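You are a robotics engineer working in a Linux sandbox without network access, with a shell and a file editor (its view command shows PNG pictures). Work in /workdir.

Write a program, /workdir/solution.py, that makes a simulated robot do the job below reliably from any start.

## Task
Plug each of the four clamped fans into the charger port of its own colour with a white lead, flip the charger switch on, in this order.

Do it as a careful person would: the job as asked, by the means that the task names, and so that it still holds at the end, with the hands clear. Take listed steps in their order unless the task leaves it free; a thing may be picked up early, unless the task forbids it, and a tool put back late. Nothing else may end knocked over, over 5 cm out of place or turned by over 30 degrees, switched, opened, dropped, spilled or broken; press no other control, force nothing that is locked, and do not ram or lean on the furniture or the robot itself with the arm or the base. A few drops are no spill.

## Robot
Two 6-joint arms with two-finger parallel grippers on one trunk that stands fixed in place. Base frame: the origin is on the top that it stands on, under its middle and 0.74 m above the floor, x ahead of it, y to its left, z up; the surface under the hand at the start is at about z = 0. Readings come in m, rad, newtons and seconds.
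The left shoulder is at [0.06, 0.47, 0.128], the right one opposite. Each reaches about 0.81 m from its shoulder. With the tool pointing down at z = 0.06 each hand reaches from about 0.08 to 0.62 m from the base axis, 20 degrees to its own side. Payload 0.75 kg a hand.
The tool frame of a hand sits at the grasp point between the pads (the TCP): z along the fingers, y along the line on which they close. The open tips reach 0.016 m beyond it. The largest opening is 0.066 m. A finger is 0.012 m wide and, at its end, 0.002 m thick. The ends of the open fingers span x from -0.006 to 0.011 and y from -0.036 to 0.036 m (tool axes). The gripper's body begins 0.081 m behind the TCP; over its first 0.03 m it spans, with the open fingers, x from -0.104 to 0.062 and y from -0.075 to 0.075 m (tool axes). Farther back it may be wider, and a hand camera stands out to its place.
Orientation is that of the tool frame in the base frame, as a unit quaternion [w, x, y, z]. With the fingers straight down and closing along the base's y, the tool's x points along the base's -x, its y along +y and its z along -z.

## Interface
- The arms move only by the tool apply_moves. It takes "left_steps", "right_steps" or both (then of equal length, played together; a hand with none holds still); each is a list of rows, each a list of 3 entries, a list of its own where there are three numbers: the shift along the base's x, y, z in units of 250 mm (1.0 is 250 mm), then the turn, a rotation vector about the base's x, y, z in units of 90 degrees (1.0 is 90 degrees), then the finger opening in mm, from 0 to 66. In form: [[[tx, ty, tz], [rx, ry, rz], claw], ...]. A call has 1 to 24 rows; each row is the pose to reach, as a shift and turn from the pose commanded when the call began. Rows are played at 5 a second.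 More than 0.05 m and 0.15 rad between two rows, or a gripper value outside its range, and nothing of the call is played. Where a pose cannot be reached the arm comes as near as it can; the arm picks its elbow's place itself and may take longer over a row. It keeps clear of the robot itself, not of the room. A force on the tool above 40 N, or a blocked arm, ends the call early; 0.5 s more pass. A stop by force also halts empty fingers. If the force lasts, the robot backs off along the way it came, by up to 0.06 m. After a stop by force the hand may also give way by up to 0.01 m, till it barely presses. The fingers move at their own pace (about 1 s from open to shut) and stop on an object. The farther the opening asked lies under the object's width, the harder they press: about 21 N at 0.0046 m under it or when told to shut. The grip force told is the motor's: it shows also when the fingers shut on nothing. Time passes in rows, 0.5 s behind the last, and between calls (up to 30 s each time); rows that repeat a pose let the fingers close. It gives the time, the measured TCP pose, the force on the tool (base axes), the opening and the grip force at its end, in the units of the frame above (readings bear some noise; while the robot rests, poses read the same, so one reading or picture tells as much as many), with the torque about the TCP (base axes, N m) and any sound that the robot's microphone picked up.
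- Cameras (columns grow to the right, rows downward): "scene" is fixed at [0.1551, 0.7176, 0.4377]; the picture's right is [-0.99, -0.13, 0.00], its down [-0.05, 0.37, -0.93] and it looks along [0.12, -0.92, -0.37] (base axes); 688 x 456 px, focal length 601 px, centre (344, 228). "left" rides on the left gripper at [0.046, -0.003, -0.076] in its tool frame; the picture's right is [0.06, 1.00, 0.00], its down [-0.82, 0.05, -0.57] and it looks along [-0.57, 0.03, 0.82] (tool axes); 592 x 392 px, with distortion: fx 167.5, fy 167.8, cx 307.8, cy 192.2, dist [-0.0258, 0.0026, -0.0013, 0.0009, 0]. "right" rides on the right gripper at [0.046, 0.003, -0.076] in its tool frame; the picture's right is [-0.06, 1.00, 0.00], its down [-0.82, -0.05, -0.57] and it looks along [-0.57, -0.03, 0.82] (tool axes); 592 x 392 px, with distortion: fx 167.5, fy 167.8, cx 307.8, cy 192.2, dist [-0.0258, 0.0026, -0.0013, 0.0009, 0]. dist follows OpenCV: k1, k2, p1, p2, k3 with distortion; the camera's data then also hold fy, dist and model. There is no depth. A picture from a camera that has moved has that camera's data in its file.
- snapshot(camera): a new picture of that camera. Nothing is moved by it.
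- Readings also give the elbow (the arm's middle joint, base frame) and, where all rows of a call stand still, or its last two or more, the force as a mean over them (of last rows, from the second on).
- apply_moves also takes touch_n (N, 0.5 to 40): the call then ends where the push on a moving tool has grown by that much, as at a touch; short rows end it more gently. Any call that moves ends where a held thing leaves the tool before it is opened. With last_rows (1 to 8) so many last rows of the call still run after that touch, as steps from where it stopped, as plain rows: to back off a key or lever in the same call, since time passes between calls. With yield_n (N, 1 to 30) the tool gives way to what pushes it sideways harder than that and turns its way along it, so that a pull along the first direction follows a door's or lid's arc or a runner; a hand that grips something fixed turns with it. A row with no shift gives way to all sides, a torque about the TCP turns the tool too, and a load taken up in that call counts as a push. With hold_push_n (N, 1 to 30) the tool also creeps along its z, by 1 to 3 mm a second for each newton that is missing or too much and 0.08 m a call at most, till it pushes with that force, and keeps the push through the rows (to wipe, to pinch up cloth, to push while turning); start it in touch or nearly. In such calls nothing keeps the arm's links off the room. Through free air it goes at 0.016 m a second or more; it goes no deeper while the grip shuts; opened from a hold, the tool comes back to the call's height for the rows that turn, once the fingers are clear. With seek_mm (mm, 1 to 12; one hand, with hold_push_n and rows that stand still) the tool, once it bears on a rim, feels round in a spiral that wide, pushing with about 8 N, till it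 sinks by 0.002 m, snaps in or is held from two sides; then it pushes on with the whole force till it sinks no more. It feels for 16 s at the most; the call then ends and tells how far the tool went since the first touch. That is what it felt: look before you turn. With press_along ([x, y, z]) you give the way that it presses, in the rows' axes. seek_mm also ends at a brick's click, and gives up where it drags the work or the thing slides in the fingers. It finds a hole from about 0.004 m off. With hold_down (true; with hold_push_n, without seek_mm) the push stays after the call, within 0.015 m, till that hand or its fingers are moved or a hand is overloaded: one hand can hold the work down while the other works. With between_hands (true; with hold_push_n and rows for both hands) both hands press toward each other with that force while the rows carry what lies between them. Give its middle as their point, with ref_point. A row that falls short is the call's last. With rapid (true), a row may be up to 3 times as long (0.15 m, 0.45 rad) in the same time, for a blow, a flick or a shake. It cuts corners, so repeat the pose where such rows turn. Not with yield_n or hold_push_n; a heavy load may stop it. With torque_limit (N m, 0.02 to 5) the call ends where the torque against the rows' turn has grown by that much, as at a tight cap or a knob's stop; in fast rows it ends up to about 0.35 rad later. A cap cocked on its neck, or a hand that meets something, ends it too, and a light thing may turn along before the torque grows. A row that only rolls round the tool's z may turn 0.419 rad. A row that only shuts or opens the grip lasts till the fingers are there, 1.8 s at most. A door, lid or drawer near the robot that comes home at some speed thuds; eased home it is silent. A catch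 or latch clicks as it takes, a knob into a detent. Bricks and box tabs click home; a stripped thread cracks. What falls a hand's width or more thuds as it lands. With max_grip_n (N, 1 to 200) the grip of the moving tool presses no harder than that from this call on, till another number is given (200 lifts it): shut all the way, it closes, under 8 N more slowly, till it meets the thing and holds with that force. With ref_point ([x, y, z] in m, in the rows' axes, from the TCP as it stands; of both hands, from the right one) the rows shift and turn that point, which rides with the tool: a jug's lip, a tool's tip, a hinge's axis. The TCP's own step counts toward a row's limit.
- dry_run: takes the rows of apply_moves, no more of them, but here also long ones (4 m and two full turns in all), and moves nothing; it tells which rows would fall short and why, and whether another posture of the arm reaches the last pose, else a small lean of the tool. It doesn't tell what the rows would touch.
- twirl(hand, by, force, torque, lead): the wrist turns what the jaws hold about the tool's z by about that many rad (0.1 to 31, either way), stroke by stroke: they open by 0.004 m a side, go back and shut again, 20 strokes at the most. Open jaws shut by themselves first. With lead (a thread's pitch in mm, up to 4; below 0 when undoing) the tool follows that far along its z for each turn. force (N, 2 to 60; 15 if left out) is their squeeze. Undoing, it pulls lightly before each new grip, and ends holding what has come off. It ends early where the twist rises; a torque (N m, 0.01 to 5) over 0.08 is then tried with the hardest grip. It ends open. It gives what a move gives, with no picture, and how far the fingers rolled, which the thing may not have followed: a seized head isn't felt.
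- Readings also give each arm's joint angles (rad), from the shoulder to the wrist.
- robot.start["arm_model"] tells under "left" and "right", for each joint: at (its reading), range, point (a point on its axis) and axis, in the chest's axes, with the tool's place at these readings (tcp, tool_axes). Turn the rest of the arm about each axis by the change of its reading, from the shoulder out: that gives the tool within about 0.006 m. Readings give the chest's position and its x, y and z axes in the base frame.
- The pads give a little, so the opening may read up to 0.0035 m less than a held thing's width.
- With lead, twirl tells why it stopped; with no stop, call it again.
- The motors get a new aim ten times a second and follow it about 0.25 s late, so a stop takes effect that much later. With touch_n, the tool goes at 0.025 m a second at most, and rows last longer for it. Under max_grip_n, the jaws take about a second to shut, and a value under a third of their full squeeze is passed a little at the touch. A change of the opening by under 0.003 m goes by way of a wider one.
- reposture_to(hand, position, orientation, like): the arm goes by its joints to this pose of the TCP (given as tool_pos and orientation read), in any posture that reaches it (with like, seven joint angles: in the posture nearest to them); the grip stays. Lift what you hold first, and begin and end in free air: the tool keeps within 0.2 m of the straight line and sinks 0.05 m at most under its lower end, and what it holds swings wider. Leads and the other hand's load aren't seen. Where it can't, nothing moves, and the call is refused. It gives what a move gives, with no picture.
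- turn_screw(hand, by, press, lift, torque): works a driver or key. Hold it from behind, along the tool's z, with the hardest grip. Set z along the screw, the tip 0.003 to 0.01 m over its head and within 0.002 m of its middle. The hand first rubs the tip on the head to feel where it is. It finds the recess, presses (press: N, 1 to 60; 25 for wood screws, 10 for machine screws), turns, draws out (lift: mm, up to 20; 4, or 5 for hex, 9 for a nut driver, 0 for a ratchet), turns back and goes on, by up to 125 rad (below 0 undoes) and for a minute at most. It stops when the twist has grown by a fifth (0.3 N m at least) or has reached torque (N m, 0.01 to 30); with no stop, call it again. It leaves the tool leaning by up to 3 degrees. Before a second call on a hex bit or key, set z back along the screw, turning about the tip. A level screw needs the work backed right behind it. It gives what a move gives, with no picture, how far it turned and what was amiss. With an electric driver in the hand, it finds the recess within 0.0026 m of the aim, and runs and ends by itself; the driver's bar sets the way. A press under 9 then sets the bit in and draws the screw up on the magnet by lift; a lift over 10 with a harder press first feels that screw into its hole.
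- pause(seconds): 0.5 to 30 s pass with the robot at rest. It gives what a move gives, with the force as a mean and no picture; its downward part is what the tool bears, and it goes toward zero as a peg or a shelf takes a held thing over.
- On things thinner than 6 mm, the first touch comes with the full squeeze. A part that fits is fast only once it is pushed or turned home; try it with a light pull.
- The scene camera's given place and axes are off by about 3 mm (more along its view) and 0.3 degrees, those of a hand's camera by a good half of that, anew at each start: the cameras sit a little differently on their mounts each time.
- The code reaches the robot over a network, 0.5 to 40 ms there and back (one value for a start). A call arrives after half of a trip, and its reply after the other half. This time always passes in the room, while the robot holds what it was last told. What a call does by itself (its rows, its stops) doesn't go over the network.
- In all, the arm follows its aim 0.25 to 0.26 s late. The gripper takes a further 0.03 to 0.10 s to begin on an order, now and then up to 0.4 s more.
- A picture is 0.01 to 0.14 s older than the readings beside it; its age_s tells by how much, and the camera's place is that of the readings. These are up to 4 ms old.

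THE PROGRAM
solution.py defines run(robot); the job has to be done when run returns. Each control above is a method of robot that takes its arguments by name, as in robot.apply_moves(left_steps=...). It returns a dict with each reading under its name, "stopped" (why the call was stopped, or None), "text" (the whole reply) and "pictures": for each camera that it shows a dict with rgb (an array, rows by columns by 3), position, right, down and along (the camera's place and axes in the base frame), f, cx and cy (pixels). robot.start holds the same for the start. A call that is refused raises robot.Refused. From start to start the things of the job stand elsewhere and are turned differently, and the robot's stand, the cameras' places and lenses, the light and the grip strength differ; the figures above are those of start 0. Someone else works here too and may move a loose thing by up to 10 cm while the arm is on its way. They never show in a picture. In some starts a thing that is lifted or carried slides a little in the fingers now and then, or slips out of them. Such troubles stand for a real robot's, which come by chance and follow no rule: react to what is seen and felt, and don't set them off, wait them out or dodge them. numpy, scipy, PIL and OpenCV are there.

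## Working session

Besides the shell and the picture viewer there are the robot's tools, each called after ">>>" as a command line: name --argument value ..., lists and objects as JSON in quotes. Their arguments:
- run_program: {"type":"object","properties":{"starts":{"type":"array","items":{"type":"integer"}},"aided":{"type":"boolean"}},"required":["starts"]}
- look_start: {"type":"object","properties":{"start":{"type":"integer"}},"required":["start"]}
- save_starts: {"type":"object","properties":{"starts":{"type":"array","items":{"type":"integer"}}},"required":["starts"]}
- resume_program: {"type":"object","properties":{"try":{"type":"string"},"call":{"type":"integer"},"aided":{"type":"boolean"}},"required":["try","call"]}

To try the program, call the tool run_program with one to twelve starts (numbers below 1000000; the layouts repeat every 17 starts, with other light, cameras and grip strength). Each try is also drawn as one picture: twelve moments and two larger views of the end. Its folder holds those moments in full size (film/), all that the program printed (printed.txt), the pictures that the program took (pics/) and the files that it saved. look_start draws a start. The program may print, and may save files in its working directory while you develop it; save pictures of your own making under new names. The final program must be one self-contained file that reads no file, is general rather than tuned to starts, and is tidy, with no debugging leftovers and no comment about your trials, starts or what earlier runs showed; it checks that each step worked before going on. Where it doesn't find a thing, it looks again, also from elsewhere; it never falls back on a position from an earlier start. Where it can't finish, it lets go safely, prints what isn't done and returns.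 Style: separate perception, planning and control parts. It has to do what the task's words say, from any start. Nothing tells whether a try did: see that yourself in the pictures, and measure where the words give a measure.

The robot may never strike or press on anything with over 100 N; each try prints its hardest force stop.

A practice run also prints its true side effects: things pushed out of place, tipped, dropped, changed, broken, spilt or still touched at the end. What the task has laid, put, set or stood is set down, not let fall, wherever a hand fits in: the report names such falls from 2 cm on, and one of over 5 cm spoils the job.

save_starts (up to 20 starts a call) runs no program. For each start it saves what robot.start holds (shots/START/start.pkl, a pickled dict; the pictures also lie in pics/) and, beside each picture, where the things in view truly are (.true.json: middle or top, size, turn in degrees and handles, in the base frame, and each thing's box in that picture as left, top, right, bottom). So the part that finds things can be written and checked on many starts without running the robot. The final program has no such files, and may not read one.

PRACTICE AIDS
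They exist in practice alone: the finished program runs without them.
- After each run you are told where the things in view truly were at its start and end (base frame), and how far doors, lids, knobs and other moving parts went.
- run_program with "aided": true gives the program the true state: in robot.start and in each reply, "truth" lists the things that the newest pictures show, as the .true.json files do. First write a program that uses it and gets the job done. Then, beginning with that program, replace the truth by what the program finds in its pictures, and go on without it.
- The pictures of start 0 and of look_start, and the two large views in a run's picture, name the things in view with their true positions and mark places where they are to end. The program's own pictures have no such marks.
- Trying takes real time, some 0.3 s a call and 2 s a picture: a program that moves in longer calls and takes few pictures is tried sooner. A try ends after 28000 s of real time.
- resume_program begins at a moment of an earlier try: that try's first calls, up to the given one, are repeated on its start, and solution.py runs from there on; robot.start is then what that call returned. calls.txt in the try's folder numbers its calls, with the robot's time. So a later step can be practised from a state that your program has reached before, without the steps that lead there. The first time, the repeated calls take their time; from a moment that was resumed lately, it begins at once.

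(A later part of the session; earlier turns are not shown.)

```bash
cd /workdir; cat src/00_head.py src/10_shapes.py
```

```text
"""Plug each clamped fan into the charger port of its colour, then switch the charger on.

The hand cameras are fitted to the known shapes of the charger and the fans. That tells where
these stand and calibrates both arms, which then put in one plug after another under sight.
"""
from collections import namedtuple
from dataclasses import dataclass
from functools import cache
from itertools import permutations, product

import cv2
import numpy as np
from scipy import ndimage

MM = 0.001
SIDES = ("left", "right")


class Trouble(Exception):
    """A step did not work; the message says what was seen or felt."""


# ======================================================================================
# Geometry
# ======================================================================================

def pose(turn=None, at=(0.0, 0.0, 0.0)):
    out = np.eye(4)
    if turn is not None:
        out[:3, :3] = turn
    out[:3, 3] = at
    return out


def rotation(vector):
    return cv2.Rodrigues(np.asarray(vector, float))[0]


def rotation_vector(turn):
    return cv2.Rodrigues(np.ascontiguousarray(turn))[0].ravel()


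def nearest_rotation(matrix):
    left, _, right = np.linalg.svd(matrix)
    return left @ right


def from_quaternion(quaternion):
    w, axis = quaternion[0], np.asarray(quaternion[1:], float)
    size = np.linalg.norm(axis)
    return rotation(axis / max(size, 1e-12) * 2 * np.arctan2(size, w))


def shift(x=0.0, y=0.0, z=0.0):
    return pose(at=(x, y, z))


def twist(vector):
    """The pose made of a shift (first three numbers) and a rotation vector (last three)."""
    return pose(rotation(vector[3:]), vector[:3])


def untwist(placed):
    return np.r_[placed[:3, 3], rotation_vector(placed[:3, :3])]


def on_table(x, y, heading, z=0.0):
    return pose(rotation((0, 0, heading)), (x, y, z))


def inverse(placed):
    return pose(placed[:3, :3].T, -placed[:3, :3].T @ placed[:3, 3])


def carry(placed, points):
    return np.asarray(points, float) @ placed[:3, :3].T + placed[:3, 3]


def gap(target, start):
    """Shift and rotation vector, in base axes, that take one pose to another."""
    return np.r_[target[:3, 3] - start[:3, 3], rotation_vector(target[:3, :3] @ start[:3, :3].T)]


def part_way(start, target, part):
    """The pose that lies so far along the straight way from one pose to another."""
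    way = part * gap(target, start)
    return pose(rotation(way[3:]) @ start[:3, :3], start[:3, 3] + way[:3])


def heading_of(placed):
    return np.arctan2(placed[1, 0], placed[0, 0])


def wrap(angle):
    return (angle + np.pi) % (2 * np.pi) - np.pi


def unit(vectors):
    return vectors / (np.linalg.norm(vectors, axis=-1, keepdims=True) + 1e-12)


def lattice(xs, ys, zs):
    """All of the points, in metres, that have these coordinates in mm."""
    return np.stack(np.meshgrid(xs, ys, zs, indexing="ij"), -1) * MM


def hand_pose(at, heading=0.0, lean=0.0):
    """The tool pointing down, leaned so that the fingers point towards the heading."""
    down = np.diag([-1.0, 1.0, -1.0])
    return pose(rotation((0, 0, heading)) @ rotation((0, -lean, 0)) @ down, at)


class Kinematics:
    """One arm's joints, from the model that the robot gives."""

    def __init__(self, model, chest):
        self.used = [k for k, axis in enumerate(model["axis"]) if np.linalg.norm(axis) > 0.5]
        self.zero = np.array(model["at"])[self.used]
        self.limits = np.array(model["range"])[self.used]
        self.points = carry(chest, np.array(model["point"])[self.used])
        self.axes = unit(np.array(model["axis"])[self.used]) @ chest[:3, :3].T
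        self.tool = chest @ pose(nearest_rotation(np.array(model["tool_axes"]).T), model["tcp"])

    def _links(self, joints):
        links = [np.eye(4)]
        for axis, point, angle in zip(self.axes, self.points, joints - self.zero):
            turn = rotation(axis * angle)
            links.append(links[-1] @ pose(turn, point - turn @ point))
        return np.array(links)

    def forward(self, joints):
        return self._links(joints)[-1] @ self.tool

    def jacobian(self, joints):
        links = self._links(joints)
        tool = links[-1] @ self.tool
        axes = np.einsum("kij,kj->ki", links[:-1, :3, :3], self.axes)
        return np.vstack([np.cross(axes, tool[:3, 3] - self._pivots(links)).T, axes.T]), tool

    def _pivots(self, links):
        return np.einsum("kij,kj->ki", links[:-1, :3, :3], self.points) + links[:-1, :3, 3]

    def pivots(self, joints):
        return self._pivots(self._links(joints))

    def solve(self, target, near):
        """Joint angles for a tool pose, found from a nearby posture, and whether they reach it."""
        joints = np.array(near, float)
        for _ in range(25):
            jacobian, tool = self.jacobian(joints)
            miss = gap(target, tool)
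            if np.abs(miss).max() < 1e-6:
                return joints, True
            step = np.linalg.solve(jacobian.T @ jacobian + 1e-5 * np.eye(6), jacobian.T @ miss)
            joints = np.clip(joints + step * min(1.0, 0.4 / np.abs(step).max()), *self.limits.T)
        return joints, False


def read_joints(reply, side, kinematics):
    """An arm's joint angles; the tool's position sharpens their coarse readings."""
    rough = np.array(reply[f"{side}_joint angles"])[kinematics.used]
    jacobian, tool = kinematics.jacobian(rough)
    slopes, miss = jacobian[:3], np.array(reply[f"{side}_tool_pos"]) - tool[:3, 3]
    return rough + slopes.T @ np.linalg.solve(slopes @ slopes.T + 0.01 * np.eye(3), miss)


# ======================================================================================
# Perception: what the things look like
# ======================================================================================

GREEN, WHITE, PINK, PURPLE, YELLOW, BLUE, BROWN, RED, HOLE, BLACK = (1 << k for k in range(10))
COLOURS = {"pink": PINK, "purple": PURPLE, "yellow": YELLOW, "blue": BLUE}
COLOURED = PINK | PURPLE | YELLOW | BLUE

# A straight edge: its ends, a way that leads out of the thing, the radius of its rounding,
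# and the colours that may be seen on its inner and outer side.
Edge = namedtuple("Edge", "start end outward radius inside outside")


class Block:
    """A box with rounded edges; what shows of it is its outline."""

    def __init__(self, low, high, radius=0.0, inside=0, outside=0):
        self.low, self.high = (np.array(low) + radius) * MM, (np.array(high) - radius) * MM
        self.look = radius * MM, inside, outside

    def edges(self, eye):
        for along, first, second in product(range(3), (-1, 1), (-1, 1)):
            i, j = (along + 1) % 3, (along + 2) % 3
            outward = np.zeros(3)
            outward[[i, j]] = first, second
            start = np.where(outward > 0, self.high, self.low)
            facing = outward * (eye - start) > 0
            if facing[i] != facing[j]:
                end = start.copy()
                start[along], end[along] = self.low[along] + 0.7 * MM, self.high[along] - 0.7 * MM
                yield Edge(start, end, outward, *self.look)

    def covers(self, eye, points, margin=0.3 * MM):
        """Whether the lines of sight through these points meet the block."""
        margin += self.look[0]
        crossings = (np.array([self.low - margin, self.high + margin])[:, None] - eye) / (points - eye + 1e-12)
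        return crossings.min(0).max(1) < crossings.max(0).min(1)

    def holds(self, points, margin):
        return ((points > self.low - margin) & (points < self.high + margin)).all(-1)


class Outline:
    """The common outline of some blocks."""

    PIECES = 16

    def __init__(self, *blocks):
        self.blocks = blocks

    def edges(self, eye):
        for block in self.blocks:
            for edge in block.edges(eye):
                ends = np.linspace(edge.start, edge.end, self.PIECES + 1)
                middles = (ends[1:] + ends[:-1]) / 2 + unit(edge.outward) * edge.radius
                free = ~np.any([other.covers(eye, middles) for other in self.blocks if other is not block], axis=0)
                for (run,) in ndimage.find_objects(ndimage.label(free)[0]):
                    yield edge._replace(start=ends[run.start], end=ends[run.stop])


class Patch:
    """A rectangle on a face, given by its middle and two half sides (first x second: outward)."""

    def __init__(self, middle, first, second, inside, outside, corner):
        self.middle, self.first, self.second = (np.array(v) * MM for v in (middle, first, second))
        self.look = 0.0, inside, outside
        self.corner = corner * MM

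    def edges(self, eye):
        if unit(eye - self.middle) @ unit(np.cross(self.first, self.second)) < 0.15:
            return
        for sign, (out, along) in product((-1, 1), permutations((self.first, self.second))):
            along = along - unit(along) * self.corner
            middle = self.middle + sign * out
            yield Edge(middle - along, middle + along, sign * out, *self.look)


class Line:
    """An edge that shows from wherever it is looked at."""

    def __init__(self, start, end, outward, inside, outside, radius=0.0):
        self.edge = Edge(np.array(start) * MM, np.array(end) * MM, np.array(outward, float),
                         radius * MM, inside, outside)

    def edges(self, eye):
        yield self.edge


# Sizes in mm. The charger and a fan have their origin on the table under the middle of the face
# with the sockets, x into that face, z up. A plug has it in the middle of its body, x to its tip.
CHARGER_HALF_WIDTH, CHARGER_DEPTH, CHARGER_HEIGHT = 95.15, 90.4, 59.6
PORT_PLACES, PORT_HEIGHT, PORT_HALF = (63.0, 21.0, -21.0, -63.0), 32.4, (6.55, 2.8)
FAN_SOCKET_HEIGHT, FAN_SOCKET_HALF = 48.9, (4.8, 1.7)
FAN_HALF_WIDTH, FAN_HANDLE_TOP, PLATE_HALF_WIDTH = 21.25, 61.4, 41.8
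PLUG_HALF_LENGTH, PLUG_ROUNDING = 13.0, 1.15
SLEEVE_LENGTH, SLEEVE_RADIUS, CABLE_LENGTH = 7.0, 3.0, 330.0
ROCKER_HEIGHT, ROCKER_HALF, BEZEL_HEIGHT, BEZEL_HALF = 64.8, (12.2, 7.7), 60.6, (15.2, 10.35)

PlugKind = namedtuple("PlugKind", "name half_width half_height blade blade_half")
WIDE = PlugKind("wide plug", 8.5, 4.85, 9.0, (6.0, 2.25))
NARROW = PlugKind("narrow plug", 6.5, 4.35, 7.0, (4.2, 1.3))
KINDS = (NARROW, WIDE)
# A short piece of cable is found and taken much like a plug.
CABLE = PlugKind("cable", 1.9, 1.9, 0.0, None)

CHARGER_SOLID = Block((0, -CHARGER_HALF_WIDTH, -9), (100, CHARGER_HALF_WIDTH, 67))
FAN_SOLIDS = (Block((0, -FAN_HALF_WIDTH, -9), (45, FAN_HALF_WIDTH, FAN_HANDLE_TOP)),
              Block((12, -PLATE_HALF_WIDTH, -9), (45, PLATE_HALF_WIDTH, 6)),
              Block((40, -PLATE_HALF_WIDTH, -9), (200, PLATE_HALF_WIDTH, 85)))


@dataclass(eq=False)
class Plug:
    kind: PlugKind
    pose: np.ndarray
    quality: float = 1.0

    @property
    def at(self):
        return self.pose[:3, 3]

    @property
    def tail(self):
        return carry(self.pose, (-(PLUG_HALF_LENGTH + SLEEVE_LENGTH) * MM, 0, 0))


def other_end(kind):
    return WIDE if kind is NARROW else NARROW


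def charger_shape(port_colours):
    shape = [Block((0, -CHARGER_HALF_WIDTH, 0), (CHARGER_DEPTH, CHARGER_HALF_WIDTH, CHARGER_HEIGHT),
                   3.0, WHITE, GREEN | BROWN)]
    for y, name in zip(PORT_PLACES, port_colours):
        colour = COLOURS[name]
        shape += [
            Patch((0, y, 36.0), (0, 0, 19.6), (0, 18.0, 0), colour, WHITE, 3.0),
            Patch((0, y, PORT_HEIGHT), (0, 0, PORT_HALF[1]), (0, PORT_HALF[0], 0), HOLE, colour, 1.0),
            Patch((9.8, y, CHARGER_HEIGHT), (8.15, 0, 0), (0, 17.9, 0), colour, WHITE, 2.0)]
    return shape


def fan_shape(name):
    colour = COLOURS[name]
    return [
        Patch((0, 0, FAN_SOCKET_HEIGHT), (0, 0, FAN_SOCKET_HALF[1]), (0, FAN_SOCKET_HALF[0], 0),
              HOLE, colour, 0.7),
        Block((0, -FAN_HALF_WIDTH, 36.9), (45, FAN_HALF_WIDTH, FAN_HANDLE_TOP), 5.4,
              colour, GREEN | BROWN | WHITE),
        Block((12.3, -PLATE_HALF_WIDTH, 0), (199, PLATE_HALF_WIDTH, 5.8), 0.0, BROWN, GREEN),
        Line((40.2, -28, 5.8), (40.2, 28, 5.8), (0, 0, -1), WHITE, BROWN)]


def switch_shape():
    """The switch's bezel and the far end of its rocker, about a point on the table under them."""
    x, y = ROCKER_HALF[0], ROCKER_HALF[1] - 1.5
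    return (Block((*-np.array(BEZEL_HALF), CHARGER_HEIGHT), (*BEZEL_HALF, BEZEL_HEIGHT), 0.0, BLACK | HOLE, WHITE),
            Line((x, -y, ROCKER_HEIGHT), (x, y, ROCKER_HEIGHT), (1, 0, 1), RED, BLACK | HOLE | WHITE))


def plug_blocks(kind, behind):
    """A plug's body, its sleeve and its blade."""
    half = np.array([PLUG_HALF_LENGTH, kind.half_width, kind.half_height])
    blade, sleeve = np.array([0, *kind.blade_half]), np.array([0, SLEEVE_RADIUS, SLEEVE_RADIUS])
    return (Block(-half, half, PLUG_ROUNDING, WHITE, behind),
            Block(-sleeve - (half[0] + SLEEVE_LENGTH, 0, 0), sleeve, 0.9 * SLEEVE_RADIUS, WHITE, behind),
            Block(-blade, blade + (half[0] + kind.blade, 0, 0), 0.4, WHITE | COLOURED | BLACK, behind))


def own_blocks(kind):
    """The room that a plug with the first part of its cable, or a piece of cable, takes up."""
    radius = CABLE.half_width
    if kind is CABLE:
        return [Block((-40, -radius, -radius), (40, radius, radius))]
    return [*plug_blocks(kind, 0), Block((-55, -radius, -kind.half_height), (0, radius, radius))]


def lying_shape(kind):
    if kind is CABLE:
        return [Line((-8, 0, 0), (8, 0, 0), (0, side, 0), WHITE, GREEN, kind.half_width) for side in (-1, 1)]
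    return [Outline(*plug_blocks(kind, GREEN))]


def bladeless_shape(kind):
    """A plug seen from behind, in the fingers or in a socket, where its blade hardly shows."""
    behind = GREEN | BLACK | BROWN | COLOURED
    x, y, z = PLUG_HALF_LENGTH - PLUG_ROUNDING, kind.half_width - 2, kind.half_height - PLUG_ROUNDING
    return [Outline(*plug_blocks(kind, behind)[:2]),
            Line((x, -y, z), (x, y, z), (1, 0, 1), WHITE, behind | WHITE, PLUG_ROUNDING)]


def plug_tip(kind):
    return np.array([(PLUG_HALF_LENGTH + kind.blade) * MM, 0.0, 0.0])


FINGER_TIP_REAR, FINGER_TIP_FRONT = (7.3, 0.0, 16.9), (-1.5, 0.0, 16.8)


def finger_shape(opening):
    """The fingers' outline near their tips, in the tool frame."""
    shape = []
    for side in (-1, 1):
        for start, end, outward in ((FINGER_TIP_REAR, FINGER_TIP_FRONT, (0, -1, 0.3)),
                                    (FINGER_TIP_FRONT, (-20.07, 5.12, -34.31), (-1, -1, 0)),
                                    ((8.35, 2.29, 16.13), (16.48, 20.19, -24.83), (1, 0, 0.3))):
            mirror, apart = np.array([1, side, 1]), np.array([0, side * opening / MM / 2, 0])
            shape.append(Line(start * mirror + apart, end * mirror + apart, outward * mirror,
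                              BLACK, GREEN | WHITE | COLOURED))
    return shape
```

```bash
cd /workdir; cat src/20_picture.py src/30_map.py src/35_rig.py
```

```text
# ======================================================================================
# Perception: pictures
# ======================================================================================

def white_balance(rgb):
    """Channel gains that make the bright, pale parts of a picture grey."""
    pixels = rgb.reshape(-1, 3).astype(np.float32)
    most, least = pixels.max(1), pixels.min(1)
    pale = pixels[(most - least < 0.27 * most) & (most > 110) & (most < 250)]
    if len(pale) < 200:
        return np.ones(3, np.float32)
    return 1 / np.median(pale / pale.mean(1, keepdims=True), axis=0)


def name_colours(image):
    """For each pixel, the set of colours (as bits) that it may have."""
    hue, sat, val = cv2.split(cv2.cvtColor(cv2.GaussianBlur(image, (0, 0), 0.6) / 255,
                                           cv2.COLOR_RGB2HSV))
    tests = {
        GREEN: (hue > 110) & (hue < 178) & (sat > 0.14) & (val > 0.1),
        WHITE: (sat < 0.16) & (val > 0.3),
        PINK: (hue > 310) & (hue < 356) & (sat > 0.16) & (sat < 0.6) & (val > 0.28),
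        PURPLE: (hue > 235) & (hue < 290) & (sat > 0.16) & (val > 0.25),
        YELLOW: (hue > 42) & (hue < 72) & (sat > 0.3) & (val > 0.28),
        BLUE: (hue > 188) & (hue < 222) & (sat > 0.28) & (val > 0.25),
        BROWN: ((hue < 38) | (hue > 352)) & (sat > 0.22) & (val < 0.6) & (val > 0.08),
        RED: ((hue < 14) | (hue > 348)) & (sat > 0.58) & (val > 0.35),
        HOLE: val < 0.6 * cv2.dilate(val, np.ones((9, 9))),
        BLACK: (val < 0.3) & (sat < 0.45)}
    names = np.zeros(hue.shape, np.int16)
    for colour, passed in tests.items():
        names[passed] |= colour
    return names


def paleness(image):
    """For each pixel, from 0 to 1, how far it stands out white from the table round it."""
    least = image.min(2)
    ground = cv2.morphologyEx(cv2.GaussianBlur(least, (0, 0), 1.0), cv2.MORPH_OPEN, np.ones((51, 51)))
    contrast = (least - cv2.blur(ground, (15, 15))) / (least + 30)
    return np.clip(2.2 * contrast - 0.35, 0, 1) * np.clip(4.0 * least / (image.max(2) + 1) - 1.6, 0, 1)


# Model points (in the thing's own frame) matched to edges in a picture: where each edge was
# found, its normal in the picture, and how many points were looked for.
Matches = namedtuple("Matches", "points pixels normals tried")


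class Picture:
    """One picture, with the camera's pose as read and as it is believed to be."""

    def __init__(self, data, gains):
        self.image = data["rgb"].astype(np.float32) * gains.astype(np.float32)
        self.colours, self.pale = name_colours(self.image), paleness(self.image)
        self.read_pose = pose(nearest_rotation(np.c_[data["right"], data["down"], data["along"]]),
                              data["position"])
        self.pose = self.read_pose
        self.focal = np.array([data["f"], data.get("fy", data["f"])], float)
        self.centre = np.array([data["cx"], data["cy"]], float)
        self.distortion = np.array(data.get("dist", np.zeros(5)), float)
        self.size = np.array(self.colours.shape[::-1])

    def depth(self, points):
        return (points - self.pose[:3, 3]) @ self.pose[:3, 2]

    def project(self, points):
        local = (points - self.pose[:3, 3]) @ self.pose[:3, :3]
        flat = np.clip(local[..., :2] / np.maximum(local[..., 2:], 1e-4), -3, 3)
        x, y = flat[..., 0], flat[..., 1]
        k1, k2, p1, p2, k3 = self.distortion
        r2 = x * x + y * y
        scale = 1 + r2 * (k1 + r2 * (k2 + r2 * k3))
        return np.stack([x * scale + 2 * p1 * x * y + p2 * (r2 + 2 * x * x),
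                         y * scale + p1 * (r2 + 2 * y * y) + 2 * p2 * x * y], -1) * self.focal + self.centre

    def inside(self, points, border=4):
        pixels = self.project(points)
        return (self.depth(points) > 0.02) & (pixels > border).all(-1) & (pixels < self.size - 1 - border).all(-1)

    def pixel_size(self, point):
        """How many metres a pixel spans at a point."""
        return self.depth(point) / self.focal[0]

    def on_plane(self, pixels, height):
        """Where the rays through these pixels meet a level plane."""
        matrix = np.array([[self.focal[0], 0, self.centre[0]], [0, self.focal[1], self.centre[1]], [0, 0, 1]])
        flat = cv2.undistortPoints(np.array(pixels, float).reshape(-1, 1, 2), matrix, self.distortion)[:, 0]
        rays = np.c_[flat, np.ones(len(flat))] @ self.pose[:3, :3].T
        return self.pose[:3, 3] + rays * ((height - self.pose[2, 3]) / np.minimum(rays[:, 2:], -1e-6))

    def sample(self, layer, points, smooth=cv2.INTER_NEAREST):
        """A layer's values where a 2-D array of points shows; 0 outside the picture."""
        pixels = np.where(self.depth(points)[..., None] > 0.02, self.project(points), -9).astype(np.float32)
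        return cv2.remap(layer, pixels[..., 0], pixels[..., 1], smooth)

    def slopes(self, points, normals):
        """How fast each point's image crosses its edge as the point moves (pixels per metre)."""
        here = self.project(points)
        return np.stack([((self.project(points + step) - here) * normals).sum(1) / 1e-5
                         for step in 1e-5 * np.eye(3)], 1)

    def match(self, shape, placed, reach, spacing=2.5):
        """Look for a shape's edges within `reach` pixels of where it is expected."""
        eye = carry(inverse(placed), self.pose[:3, 3])
        edges = [edge for part in shape for edge in part.edges(eye)]
        if not edges:
            return Matches(np.zeros((0, 3)), np.zeros((0, 2)), np.zeros((0, 2)), 0)
        start, end, outward, radius, inside, outside = map(np.array, zip(*edges))
        lengths = np.linalg.norm(self.project(carry(placed, start)) - self.project(carry(placed, end)), axis=1)
        counts = np.clip(lengths / spacing, 1, 30).astype(int)
        which = np.repeat(np.arange(len(edges)), counts)
        part = np.concatenate([(np.arange(count) + 0.5) / count for count in counts])
        along = (end - start)[which]
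        points = start[which] + along * part[:, None]
        across = unit(np.cross(along, points - eye))
        across *= np.sign((across * outward[which]).sum(1))[:, None]
        points = points + across * radius[which, None]

        pixels = self.project(carry(placed, points))
        tangent = unit(self.project(carry(placed, points + 0.01 * along)) - pixels)
        normals = np.c_[tangent[:, 1], -tangent[:, 0]]
        outwards = self.project(carry(placed, points + 1e-4 * across)) - pixels
        normals *= np.sign((outwards * normals).sum(1))[:, None]
        offsets, found = self._find_steps(pixels, normals, inside[which], outside[which], reach)
        shown = self.inside(carry(placed, points))
        found &= shown
        return Matches(points[found], (pixels + normals * offsets[:, None])[found], normals[found], shown.sum())

    def _find_steps(self, pixels, normals, inside, outside, reach):
        """Along each normal, the sharpest nearby step from the inner to the outer colour."""
        offsets = np.arange(-reach - 3, reach + 3.01, 0.5)
        lines = (pixels[:, None] + normals[:, None] * offsets[None, :, None]).astype(np.float32)
        values = cv2.remap(self.image, lines[..., 0], lines[..., 1], cv2.INTER_CUBIC)
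        names = cv2.remap(self.colours, lines[..., 0], lines[..., 1], cv2.INTER_NEAREST)
        steep = np.zeros(names.shape)
        steep[:, 2:-2] = np.linalg.norm(values[:, 4:] - values[:, :-4], axis=2)

        def moved(rows, by):
            return rows[..., 6 + by:len(offsets) - 6 + by]

        before, here, after = moved(steep, -1), moved(steep, 0), moved(steep, 1)
        fits = (moved(names, -2) | moved(names, -3) | moved(names, -4)) & inside[:, None] > 0
        fits &= (moved(names, 3) | moved(names, 4) | moved(names, 5)) & outside[:, None] > 0
        fits &= (here >= before) & (here > after) & (here > 12)
        score = fits * here * np.exp(-(moved(offsets, 0) / reach) ** 2)
        best = np.arange(len(score)), score.argmax(1)
        bend = np.minimum(before[best] - 2 * here[best] + after[best], -1e-6)
        fine = np.clip(0.25 * (before[best] - after[best]) / bend, -0.25, 0.25)
        return moved(offsets, 0)[best[1]] + fine, score[best] > 0

    def misses(self, matches, placed):
        """For each match, how far (pixels) the found edge lies beyond the model's."""
        return ((matches.pixels - self.project(carry(placed, matches.points))) * matches.normals).sum(1)


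def edge_weights(misses, reach):
    """Weights (1 / pixels squared) that let stray matches count for little."""
    scale = max(0.4, reach / 5)
    return 1 / (1 + (misses / scale) ** 2) / (1.5 * scale) ** 2


def narrowing(reach):
    """Search ranges, in pixels, from a given one down to the finest."""
    ranges = []
    while reach > 2.6:
        ranges.append(round(reach * 2) / 2)
        reach *= 0.6
    return ranges + [2.0, 2.0]


# A fitted pose, the share of the looked-for edge points that agree with it, and their number.
Fit = namedtuple("Fit", "pose share count")


def fit_pose(pictures, shape, expected, spread, reach, start=None):
    """Fit a shape to some pictures; `spread` is the doubt in its pose, in its own axes."""
    stiffness = np.diag(1 / np.asarray(spread, float) ** 2)
    change = np.zeros(6) if start is None else untwist(inverse(expected) @ start)
    for now in narrowing(reach):
        matched = [picture.match(shape, expected @ twist(change), now, spacing=1.5) for picture in pictures]
        for _ in range(3):
            placed, information, pull = expected @ twist(change), stiffness.copy(), -stiffness @ change
            for picture, matches in zip(pictures, matched):
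                misses = picture.misses(matches, placed)
                slopes = picture.slopes(carry(placed, matches.points), matches.normals) @ expected[:3, :3]
                rows = np.c_[slopes, np.cross(matches.points @ rotation(change[3:]).T, slopes)]
                weighted = rows.T * edge_weights(misses, now)
                information += weighted @ rows
                pull += weighted @ misses
            change = change + np.linalg.solve(information, pull)
    placed = expected @ twist(change)
    good = sum(np.exp(-(picture.misses(matches, placed) / 0.9) ** 2).sum()
               for picture, matches in zip(pictures, matched))
    return Fit(placed, good / max(sum(matches.tried for matches in matched), 1), good)


def best_fit(fits):
    return max(fits, key=lambda fit: fit.share)


# ======================================================================================
# Perception: where the fixed things stand, and where the hands truly are
# ======================================================================================

class Calibration:
    """A Kalman filter over the arms' errors and the places of the charger and the fans.

    An arm's error is an offset of its foot, of each joint and of its hand, and a small rest that
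    changes with the posture.
    """

    FOOT, JOINTS, HAND, REST = (slice(6 * k, 6 * k + 6) for k in range(4))
    ARM_SPREAD = np.repeat([8 * MM, 0.012, 0.03, 0.045, 1.5 * MM, 0.01, 0.3 * MM, 0.0025], 3)
    THING_SPREAD = np.array([0.04, 0.04, 0.15])
    THINGS = ("charger", *COLOURS)

    def __init__(self, kinematics):
        self.kinematics = kinematics
        self.index = {side: np.arange(24) + 24 * k for k, side in enumerate(SIDES)}
        self.index.update({name: np.arange(3) + 48 + 3 * k for k, name in enumerate(self.THINGS)})
        self.state = np.zeros(48 + 3 * len(self.THINGS))
        self.mean = self.state.copy()
        spread = np.r_[self.ARM_SPREAD, self.ARM_SPREAD, np.tile(self.THING_SPREAD, len(self.THINGS))]
        self.covariance = np.diag(spread ** 2)
        self.mounts, self.shapes, self.last_joints = {}, {}, {}
        self.confirmed = set()
        self.ports = None

    def remount(self, side, mount):
        """Take a better place of the camera on its hand; the camera itself stays where it is."""
        hand = self.index[side][self.HAND]
        self.state[hand] = self.mean[hand] = untwist(twist(self.state[hand]) @ self.mounts[side] @ inverse(mount))
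        self.mounts[side] = mount

    def anchor(self):
        """Take the charger's place as exact, so that all that is measured later refers to it."""
        index = self.index["charger"]
        shared = self.covariance[:, index]
        self.covariance = self.covariance - shared @ np.linalg.solve(shared[index] + 1e-10 * np.eye(3), shared.T)

    def add(self, name, shape, place):
        """Begin, or begin anew, to follow a thing from a rough place."""
        index = self.index[name]
        self.shapes[name] = shape
        self.state[index] = self.mean[index] = place
        self.covariance[index, :] = self.covariance[:, index] = 0.0
        self.covariance[index, index] = self.THING_SPREAD ** 2

    def thing(self, name):
        return on_table(*self.state[self.index[name]])

    def socket(self, colour, kind):
        """The mouth of the socket that takes this colour's plug of this kind; x points into it."""
        if kind is NARROW:
            return self.thing(colour) @ shift(z=FAN_SOCKET_HEIGHT * MM)
        return self.thing("charger") @ shift(y=PORT_PLACES[self.ports.index(colour)] * MM, z=PORT_HEIGHT * MM)

    def seat(self, colour, kind):
        """The pose of a plug that is home in that socket."""
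        return self.socket(colour, kind) @ shift(x=-PLUG_HALF_LENGTH * MM)

    def loop(self, colour):
        """Points (x, y) along the half ellipse that a lead forms between the sockets of a colour."""
        ends = np.array([Plug(kind, self.seat(colour, kind)).tail[:2] for kind in KINDS])
        half = (ends[0] - ends[1]) / 2
        depth = np.sqrt(max(2 * (CABLE_LENGTH * MM / np.pi) ** 2 - half @ half, 1e-4))
        angles = np.linspace(0, np.pi, 40)[:, None]
        return ends.mean(0) + np.cos(angles) * half - np.sin(angles) * depth * self.thing(colour)[:2, 0]

    def solids(self):
        """(pose, block) for the room that the charger and the fans take up."""
        return [(self.thing("charger"), CHARGER_SOLID), *product(map(self.thing, COLOURS), FAN_SOLIDS)]

    def _foot(self, side, errors):
        shoulder = shift(*self.kinematics[side].points[1])
        return shoulder @ twist(errors[self.FOOT]) @ inverse(shoulder)

    def _hand(self, side, joints, errors):
        return (self._foot(side, errors) @ self.kinematics[side].forward(joints + errors[self.JOINTS])
                @ twist(errors[self.HAND] + errors[self.REST]))

    def hand(self, side, joints):
        """Where the hand truly is at these joint readings."""
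        return self._hand(side, joints, self.state[self.index[side]])

    def joints(self, side, target, near):
        """The joint readings at which the hand truly has this pose, and whether there are any."""
        errors = self.state[self.index[side]]
        plain = inverse(self._foot(side, errors)) @ target @ inverse(twist(errors[self.HAND] + errors[self.REST]))
        joints, reached = self.kinematics[side].solve(plain, near + errors[self.JOINTS])
        return joints - errors[self.JOINTS], reached

    def _camera(self, picture):
        """Set the picture's pose from the state; give how each of the arm's errors moves it."""
        errors, mount = self.state[self.index[picture.side]], self.mounts[picture.side]
        picture.hand = self._hand(picture.side, picture.joints, errors)
        picture.pose = picture.hand @ mount
        return np.array([gap(self._hand(picture.side, picture.joints, errors + step) @ mount, picture.pose)
                         for step in 1e-4 * np.eye(24)]).T / 1e-4

    def place(self, picture):
        picture.hand = self.hand(picture.side, picture.joints)
        picture.pose = picture.hand @ self.mounts[picture.side]

    def _rows(self, picture, camera, name, matches):
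        """The misses of a thing's matches and how they depend on the state."""
        placed = self.thing(name)
        points = carry(placed, matches.points)
        slopes = picture.slopes(points, matches.normals)
        rows = np.zeros((len(points), len(self.state)))
        rows[:, self.index[picture.side]] = np.c_[-slopes, np.cross(slopes, points - picture.pose[:3, 3])] @ camera
        rows[:, self.index[name]] = np.c_[slopes[:, :2], np.cross(points - placed[:3, 3], slopes)[:, 2]]
        return picture.misses(matches, placed), rows

    def _age(self, picture):
        """Let the posture-bound rest fade by how far the arm has moved since its last picture."""
        moved = np.abs(picture.joints - self.last_joints.get(picture.side, picture.joints)).max()
        self.last_joints[picture.side] = picture.joints
        kept = 0.95 * np.exp(-moved / 0.4)
        rest = self.index[picture.side][self.REST]
        self.state[rest] *= kept
        self.mean[rest] *= kept
        self.covariance[rest, :] *= kept
        self.covariance[:, rest] *= kept
        self.covariance[rest, rest] += (1 - kept ** 2) * self.ARM_SPREAD[self.REST] ** 2

    def _settle(self, picture, groups, prior, steps):
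        """Fit the state to groups of (thing, matches, reach). Give its information matrix."""
        for _ in range(steps):
            camera = self._camera(picture)
            information, pull = prior.copy(), prior @ (self.mean - self.state)
            for name, matches, reach in groups:
                misses, rows = self._rows(picture, camera, name, matches)
                weighted = rows.T * edge_weights(misses, reach)
                information += weighted @ rows
                pull += weighted @ misses
            self.state = self.state + np.linalg.solve(information, pull)
        return information

    def learn(self, picture, reach, sightings=None):
        """Take in a picture and set its pose. Give whether enough of its edges agreed.

        `sightings` are rough matches that tell which thing is which before the edges are sought.
        """
        self._age(picture)
        before, prior = self.state.copy(), np.linalg.inv(self.covariance)
        rough = [(name, matches, 25.0) for name, matches in (sightings or {}).items()]
        if rough:
            self._settle(picture, rough, prior, 5)
        for now in narrowing(reach):
            self.place(picture)
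            edges = [(name, picture.match(shape, self.thing(name), now), now) for name, shape in self.shapes.items()]
            information = self._settle(picture, edges + rough, prior, 2)
        self.place(picture)
        good = {name: (np.abs(picture.misses(matches, self.thing(name))) < 0.8).sum() for name, matches, _ in edges}
        picture.surprise = (self.state - self.mean) @ prior @ (self.state - self.mean)
        picture.good = sum(good.values())
        if picture.good < max(25, 0.55 * sum(len(matches.points) for _, matches, _ in edges)) or picture.surprise > 120:
            self.state = before
            self.place(picture)
            return False
        self.mean, self.covariance = self.state.copy(), np.linalg.inv(information)
        self.confirmed |= {name for name, matches, _ in edges if good[name] > max(35, 0.35 * matches.tried)}
        return True


def camera_mount(pictures, nominal):
    """Where a camera truly sits on its hand, from the fingers' outline in its pictures."""
    found = []
    for picture in pictures:
        kept, picture.pose = picture.pose, nominal
        fit = fit_pose([picture], finger_shape(picture.opening), np.eye(4), [2 * MM] * 3 + [0.003] * 3, 10)
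        picture.pose = kept
        if fit.count >= 60:
            found.append(untwist(fit.pose))
    if not found:
        raise Trouble("the fingers don't show in the hand camera's pictures")
    return inverse(twist(np.median(found, axis=0))) @ nominal


# ======================================================================================
# Perception: finding the charger and the fans by their colours
# ======================================================================================

# A level rectangle of a thing (mm, its own frame) and a colour that it has or lacks.
Swatch = namedtuple("Swatch", "x y z half_x half_y colour has")


def swatches_of(name):
    if name == "charger":
        return ([Swatch(9, y, 60, 6, 12, COLOURED, True) for y in PORT_PLACES]
                + [Swatch(0, y, 36, 3, 33, COLOURED, True) for y in (-42, 42)]
                + [Swatch(33, 0, 60, 9, 81, WHITE, True), Swatch(0, 0, 6, 3, 81, WHITE, True),
                   Swatch(-12, 0, 6, 3, 81, GREEN, True), Swatch(12, 93, 60, 6, 3, COLOURED, False),
                   Swatch(12, -93, 60, 6, 3, COLOURED, False)])
    colour = COLOURS[name]
    return [Swatch(18, 0, 60, 15, 15, colour, True), Swatch(0, 0, 42, 3, 12, colour, True),
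            Swatch(-9, 0, 36, 6, 15, colour, False), Swatch(24, 33, 60, 9, 6, colour, False),
            Swatch(24, -33, 60, 9, 6, colour, False), Swatch(51, 0, 60, 3, 15, colour, False),
            Swatch(78, 0, 60, 9, 15, colour | BLACK, True), Swatch(24, 0, 6, 9, 36, BROWN | colour, True),
            Swatch(21, 0, 6, 6, 39, GREEN, False)]


def search_table(picture, names):
    """For each thing, how well its swatches fit (0 to 1) at their best place, and that place."""
    cell = 3
    xs, ys = np.arange(200, 750, cell), np.arange(-700, 700, cell)
    best = {name: (0.0, None) for name in names}
    for heading in np.radians([0, -8, 8, -18, 18]):
        turn = on_table(0, 0, heading)
        layers = {}
        for name in names:
            logs, swatches = 0.0, swatches_of(name)
            for x, y, z, half_x, half_y, colour, has in swatches:
                if z not in layers:
                    grid = np.stack(np.meshgrid(xs, ys, [z], indexing="ij"), -1)[:, :, 0]
                    layers[z] = picture.sample(picture.colours, carry(turn, grid * MM))
                size = half_y // cell * 2 + 1, half_x // cell * 2 + 1
                share = cv2.blur((layers[z] & colour > 0).astype(np.float32), size)
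                logs = logs + np.roll(np.log(0.02 + (share if has else 1 - share)), (-x // cell, -y // cell), (0, 1))
            score = cv2.GaussianBlur(np.exp(logs / len(swatches)), (0, 0), 0.7) - 0.05 * abs(heading)
            i, j = np.unravel_index(score.argmax(), score.shape)
            if score[i, j] > best[name][0]:
                best[name] = score[i, j], np.r_[carry(turn, (xs[i] * MM, ys[j] * MM, 0))[:2], heading]
    return best


def port_colours(picture, place):
    """The ports' colours, in the order of PORT_PLACES."""
    patch = np.stack(np.meshgrid(np.arange(3, 16), np.arange(-12, 13), [CHARGER_HEIGHT]), -1)[:, :, 0]
    seen = [picture.sample(picture.colours, carry(on_table(*place), (patch + (0, y, 0)) * MM)) for y in PORT_PLACES]
    return max(permutations(COLOURS),
               key=lambda order: sum((names & COLOURS[name] > 0).sum() for names, name in zip(seen, order)))


def read_switch(picture, charger):
    """The place of the charger's red rocker and whether it is on, that is, down at its far end.

    None if it doesn't show.
    """
    xs, ys = np.arange(25, CHARGER_DEPTH), np.arange(-CHARGER_HALF_WIDTH, CHARGER_HALF_WIDTH)
    grid = np.stack(np.meshgrid(xs, ys, [ROCKER_HEIGHT]), -1)[:, :, 0] * MM
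    red = picture.sample(picture.colours, carry(charger, grid)) & RED > 0
    if red.sum() < 2.5 * np.prod(ROCKER_HALF):
        return None
    bezel, far_end = switch_shape()
    expected = charger @ shift(*np.median(grid[red], axis=0)[:2])
    fit = fit_pose([picture], [bezel], expected, (3 * MM, 2 * MM, 0.1 * MM, 0.001, 0.001, 0.01), 5.0)
    matches = picture.match([far_end], fit.pose, 7.0, spacing=1.0)
    if fit.share < 0.3 or len(matches.points) < 4:
        return None
    raised = np.median(picture.misses(matches, fit.pose)) * picture.pixel_size(fit.pose[:3, 3])
    note(" switch", round(fit.share, 2), (inverse(charger) @ fit.pose)[:3, 3].round(4), len(matches.points), round(raised * 1000, 2))
    return fit.pose, raised < 0


def sighting(picture, place, points):
    """Rough matches that pin some points of a thing to where they show at this place."""
    points = np.repeat(np.array(points) * MM, 2, axis=0)
    normals = np.tile(np.eye(2), (len(points) // 2, 1))
    return Matches(points, picture.project(carry(on_table(*place), points)), normals, len(points))


def spot_rig(picture, calibration):
    """Find the charger and the fans in a picture; add new ones to the calibration."""
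    found = search_table(picture, calibration.THINGS)
    score, place = found.pop("charger")
    sightings = {}
    if score > 0.72:
        if "charger" not in calibration.shapes:
            calibration.ports = port_colours(picture, place)
            calibration.add("charger", charger_shape(calibration.ports), place)
        sightings["charger"] = sighting(picture, place, [(10, y, CHARGER_HEIGHT) for y in PORT_PLACES] * 3)
    if "charger" not in calibration.shapes:
        return sightings
    charger = calibration.thing("charger")
    for name, (score, place) in found.items():
        if score > 0.85 and abs(carry(inverse(charger), (*place[:2], 0))[1]) > CHARGER_HALF_WIDTH * MM:
            if name not in calibration.confirmed:
                calibration.add(name, fan_shape(name), (*place[:2], heading_of(charger)))
            sightings[name] = sighting(picture, place, [(15, 0, FAN_HANDLE_TOP)] * 4)
    return sightings
```

```bash
cd /workdir; cat src/60_eyes.py src/70_arm.py
```

```text
# ======================================================================================
# Perception: the hand cameras
# ======================================================================================

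class Eyes:
    """Takes the hand cameras' pictures and keeps the calibration up to date with them."""

    def __init__(self, robot, calibration):
        self.robot, self.calibration = robot, calibration
        self.gains, self.nominal = {}, {}
        for side in SIDES:
            data = robot.start["pictures"][side]
            self.gains[side] = white_balance(data["rgb"])
            tool = calibration.kinematics[side].forward(read_joints(robot.start, side, calibration.kinematics[side]))
            self.nominal[side] = inverse(tool) @ Picture(data, self.gains[side]).read_pose
            calibration.mounts[side] = self.nominal[side]

    def take(self, arm):
        picture = Picture(self.robot.snapshot(camera=arm.side)["pictures"][arm.side], self.gains[arm.side])
        picture.side, picture.opening = arm.side, arm.width
        picture.joints = arm.kinematics.solve(picture.read_pose @ inverse(self.nominal[arm.side]), arm.joints)[0]
        arm.joints = picture.joints
        self.calibration.place(picture)
        return picture

    def look(self, arm, reach=4.0):
        picture = self.take(arm)
        picture.agreed = self.calibration.learn(picture, reach)
        return picture

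    def search(self, arm):
        """A picture in which the charger and the fans are first sought by their colours."""
        picture = self.take(arm)
        picture.sightings = spot_rig(picture, self.calibration)
        picture.agreed = self.calibration.learn(picture, 9.0, picture.sightings) if picture.sightings else 0
        return picture

    def measure_mount(self, side, pictures):
        self.calibration.remount(side, camera_mount(pictures, self.nominal[side]))

    def read_table(self, pictures, leads):
        """Make a map of the table and find the leads' loose plugs on it."""
        charger = self.calibration.thing("charger")
        table = TableMap(pictures, charger[:2, 3] - (0.38, 0.52), charger[:2, 3] + (0.12, 0.48))
        seated = [plug for lead in leads for plug in lead.seated.values()]

        def loose_at(place):
            """Whether what shows at a place is neither the charger, nor a fan, nor a plug in them."""
            for picture in table.best_pictures(place, 1):
                sights = ((carry(inverse(placed), [picture.pose[:3, 3], place]), solid)
                          for placed, solid in self.calibration.solids())
                lifted = ((picture.on_plane(picture.project(place), plug.at[2])[0], plug) for plug in seated)
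                return not (any(solid.covers(sight[0], sight[1:])[0] for sight, solid in sights)
                            or any(np.linalg.norm(point - plug.at) < 9 * MM for point, plug in lifted))
            return False

        share_out(leads, find_plugs(table, loose_at), table)
        return table

    def held_plug(self, arm, kind, held):
        """The held plug's pose in the hand, from a new picture and from how it sat before."""
        picture = self.look(arm)
        shape, expected = bladeless_shape(kind), picture.hand @ held
        fit = fit_pose([picture], shape, expected, (2 * MM, 0.3 * MM, 0.4 * MM, 0.01, 0.08, 0.012), 3.0)
        note(" held", round(fit.share, 2), (untwist(inverse(expected) @ fit.pose) * 1000)[[0, 2, 4]].round(1), picture.good)
        if fit.share < 0.7:
            spread = (5 * MM, 0.5 * MM, 1.5 * MM, 0.02, 0.25, 0.03)
            starts = (twist((along * MM, 0, 0, 0, pitch, 0)) for along, pitch in product((-8, -4, 0, 4, 8), (-0.25, 0, 0.25)))
            slid = [fit_pose([picture], shape, expected, spread, 4.0, expected @ start) for start in starts]
            fit = max([fit, *slid], key=lambda option: option.share - 0.05 * (option is not fit)
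                      - np.abs(untwist(inverse(expected) @ option.pose)) @ (20, 0, 20, 0, 0.5, 0))
            note(" slid", round(fit.share, 2), (untwist(inverse(expected) @ fit.pose) * 1000).round(1))
        if fit.share < 0.45:
            raise Trouble(f"the {kind.name} doesn't show between the fingers as it should")
        return inverse(picture.hand) @ fit.pose

    def shows_seated(self, pictures, colour, kind):
        """Whether the nearest of these pictures shows a plug that is home in its socket."""
        seat = self.calibration.seat(colour, kind)
        pictures = [picture for picture in pictures if unhidden(picture, seat[:3, 3])]
        if not pictures:
            return False
        picture = min(pictures, key=lambda picture: np.linalg.norm(picture.pose[:3, 3] - seat[:3, 3]))
        fit = fit_pose([picture], bladeless_shape(kind), seat, (4 * MM, 1 * MM, 0.5 * MM, 0.03, 0.04, 0.08), 3.5)
        note(" seat", colour, kind.name, round(fit.share, 2), (untwist(inverse(seat) @ fit.pose) * 1000).round(1))
        return fit.share > 0.5 and (inverse(seat) @ fit.pose)[0, 3] > -3.5 * MM


# ======================================================================================
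# Control: one arm
# ======================================================================================

def heard(reply, sound):
    return any(line.startswith("heard") and sound in line for line in reply["text"].splitlines())


class Play:
    """Each joint rests off its command by a sag, less half its play in the way it last moved."""

    HALF = np.array([2.2, 17.0, 9.0, 3.5, 4.5, 3.0]) * 1e-3

    def __init__(self):
        self.values = np.c_[[0, 0, 0.02, 0, -0.01, 0], self.HALF]
        self.covariance = np.array([np.diag([0.01, 0.2 * half]) ** 2 for half in self.HALF])

    def offsets(self, ways):
        return self.values[:, 0] - ways * self.values[:, 1]

    def learn(self, ways, offsets, travel):
        for joint, way in enumerate(ways):
            drift = np.array([0.1 * travel + 0.001, 0.12 * self.HALF[joint] * min(travel / 0.2, 1.0)])
            covariance = self.covariance[joint] + np.diag(drift ** 2)
            if way:
                row = np.array([1.0, -way])
                gain = covariance @ row / (row @ covariance @ row + 6e-4 ** 2)
                self.values[joint] += gain * (offsets[joint] - row @ self.values[joint])
                covariance -= np.outer(gain, row @ covariance)
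            self.covariance[joint] = covariance
        self.values[:, 1] = np.clip(self.values[:, 1], 0.6 * self.HALF, 1.5 * self.HALF)


class Arm:
    """Moves one hand to true poses, making up for the arm's errors and the play in its joints."""

    STEP, TURN, ROWS = 0.045, 0.14, 24

    def __init__(self, robot, side, calibration):
        self.robot, self.side, self.calibration = robot, side, calibration
        self.kinematics = calibration.kinematics[side]
        self.play = Play()
        self.opening = 66.0
        self.heard_pop = False
        self.read(robot.start)
        self.aim = self.joints.copy()

    def read(self, reply):
        self.joints = read_joints(reply, self.side, self.kinematics)
        self.force = np.array(reply[f"{self.side}_contact_force"])
        self.width = reply[f"{self.side}_width"]
        self.heard_pop |= heard(reply, "pop")

    @property
    def hand(self):
        return self.calibration.hand(self.side, self.joints)

    def path(self, targets, step):
        """Joint angles along straight lines through the targets."""
        here, path = self.hand, [self.joints]
        for target in targets:
            way = gap(target, here)
            count = int(max(np.linalg.norm(way[:3]) / step, np.linalg.norm(way[3:]) / (0.9 * self.TURN))) + 1
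            for part in np.arange(1, count + 1) / count:
                between = part_way(here, target, part)
                joints, reached = self.calibration.joints(self.side, between, path[-1])
                if not reached:
                    raise Trouble(f"the {self.side} arm can't reach {between[:3, 3].round(2)}")
                path.append(joints)
            here = target
        return path[1:]

    def move(self, *targets, step=0.035, **options):
        return self.follow(self.path(targets, step), **options)

    def travel(self, target, **options):
        """A move through free air; by the joints where the straight line is out of reach."""
        try:
            path = self.path([target], 0.04)
        except Trouble:
            joints, reached = self.calibration.joints(self.side, target, self.joints)
            if not reached:
                raise
            path = np.linspace(self.joints, joints, 12)[1:]
        reply = self.follow(path, **options)
        if reply["stopped"]:
            raise Trouble(f"the {self.side} arm was stopped: {reply['stopped']}")

    def lift(self, height, back=0.0, step=0.015):
        """Lift the hand; by the shoulder alone where the straight way is out of reach."""
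        try:
            path = self.path([shift(-back, 0, height) @ self.hand], step)
        except Trouble:
            turn = np.eye(6)[1] * height / self.kinematics.jacobian(self.joints)[0][2, 1]
            path = np.linspace(self.joints, self.joints + turn, 5)[1:]
        self.follow(path)

    def rise(self):
        """Lift the fingertips over the plugs, the cables and the charger."""
        low = carry(self.hand, FINGER_END)[2]
        if low < HOVER - 0.01:
            self.lift(HOVER + 0.005 - low)
        elif low < 0.09:
            self.lift(0.02, back=0.015)

    def follow(self, path, opening=None, learn=True, **options):
        """Go through these joint angles. Give the reply of the last call."""
        self.opening = self.opening if opening is None else opening
        start, here, aim, ways, aims = self.joints, self.joints, self.aim, np.zeros(6), []
        for joints in path:
            moving = np.abs(joints - here) > 3e-4
            ways = np.where(moving, np.sign(joints - here), ways)
            if not aims:
                aims.append(np.where(moving, here - self.play.offsets(ways), aim))
            here = np.where(moving, joints, here)
            aim = np.where(moving, joints - self.play.offsets(ways), aim)
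            aims.append(aim)
        reply = self.command(aims + [aim], **options)
        if learn and not reply["stopped"]:
            self.play.learn(ways, self.joints - self.aim, np.abs(self.joints - start).max())
        return reply

    def command(self, aims, **options):
        """Send these joint aims as they are, in as many calls as that takes."""
        rows = [self.aim]
        for aim in aims:
            way = gap(self.kinematics.forward(aim), self.kinematics.forward(rows[-1]))
            count = int(max(np.linalg.norm(way[:3]) / self.STEP, np.linalg.norm(way[3:]) / self.TURN)) + 1
            rows += list(np.linspace(rows[-1], aim, count + 1)[1:])
        for first in range(1, len(rows), self.ROWS):
            begin, batch = self.kinematics.forward(self.aim), rows[first:first + self.ROWS]
            ways = [gap(self.kinematics.forward(aim), begin) for aim in batch]
            steps = [[(way[:3] / 0.25).tolist(), (way[3:] / (np.pi / 2)).tolist(), float(self.opening)]
                     for way in ways]
            try:
                reply = self.robot.apply_moves(**{f"{self.side}_steps": steps}, **options)
            except self.robot.Refused as refusal:
                raise Trouble(f"a move of the {self.side} arm was refused: {refusal}") from refusal
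            self.read(reply)
            self.aim = batch[-1]
            if reply["stopped"] or np.abs(self.joints - self.aim).max() > 0.12:
                self.aim, self.play = self.joints.copy(), Play()
                break
        return reply

    def nudge(self, target, point=(0.0, 0.0, 0.0)):
        """A short move that puts a point of the hand right; the wrist stays if it is nearly so."""
        joints, reached = self.calibration.joints(self.side, target, self.joints)
        if not reached:
            raise Trouble(f"the {self.side} arm can't reach {target[:3, 3].round(2)}")
        wanted = carry(self.kinematics.forward(joints), point)
        joints[3:] = np.where(np.abs(joints - self.joints)[3:] < 0.008, self.joints[3:], joints[3:])
        jacobian, tool = self.kinematics.jacobian(joints)
        slopes = jacobian[:3, :3] + np.cross(jacobian[3:, :3].T, tool[:3, :3] @ point).T
        joints[:3] += np.linalg.solve(slopes.T @ slopes + 1e-5 * np.eye(3), slopes.T @ (wanted - carry(tool, point)))
        count = int(np.linalg.norm(wanted - carry(self.kinematics.forward(self.joints), point)) / 0.008) + 1
        return self.follow(np.linspace(self.joints, joints, count + 1)[1:])

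    def miss(self, target, point=(0.0, 0.0, 0.0)):
        return carry(target, point) - carry(self.hand, point)

    def settle(self, target, point, sideways, upward):
        """Nudge till a point of the hand is within so many mm of its place. Give whether it is."""
        for _ in range(4):
            self.nudge(target, point)
            miss = self.miss(target, point) / MM
            if abs(miss @ target[:3, 1]) < sideways and abs(miss[2]) < upward and np.linalg.norm(miss) < upward + 2:
                return True
        return False

    def set_fingers(self, opening, **options):
        self.opening = opening
        return self.command([self.aim], **options)

    def let_go(self):
        """Stop pushing, open the fingers a little and lift them off."""
        if self.opening == 0:
            self.command([self.joints - self.play.offsets(np.zeros(6))] * 2)
            self.set_fingers(max(self.width / MM, 12.0) + 9.0)
        self.lift(0.03, step=0.008)


@dataclass
class Hold:
    """A plug in a hand: its pose there now and when it was taken, and where it was taken from."""

    arm: Arm
    kind: PlugKind
    pose: np.ndarray
    first_pose: np.ndarray
    origin: np.ndarray

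    @property
    def plug(self):
        return self.arm.hand @ self.pose

    @property
    def tip(self):
        """The plug's tip in the tool frame."""
        return carry(self.pose, plug_tip(self.kind))

    def hand_for(self, plug):
        return plug @ inverse(self.pose)

    def firm(self):
        """Whether the fingers stand as far apart as the plug, less their give, is wide."""
        give = 2 * self.kind.half_width - self.arm.width / MM
        return self.arm.opening == 0 and (-0.5 < give < 3.3 if self.kind is CABLE else 0.3 < give < 2.3)


def between_fingers(held):
    """A plug's pose in the hand once the shutting fingers have centred and squared it."""
    along, across = unit(held[:3, 0] * (1, 0, 1)), np.array([0.0, np.sign(held[1, 1]), 0.0])
    return pose(np.c_[along, across, np.cross(along, across)], held[:3, 3] * (1, 0, 1))
```

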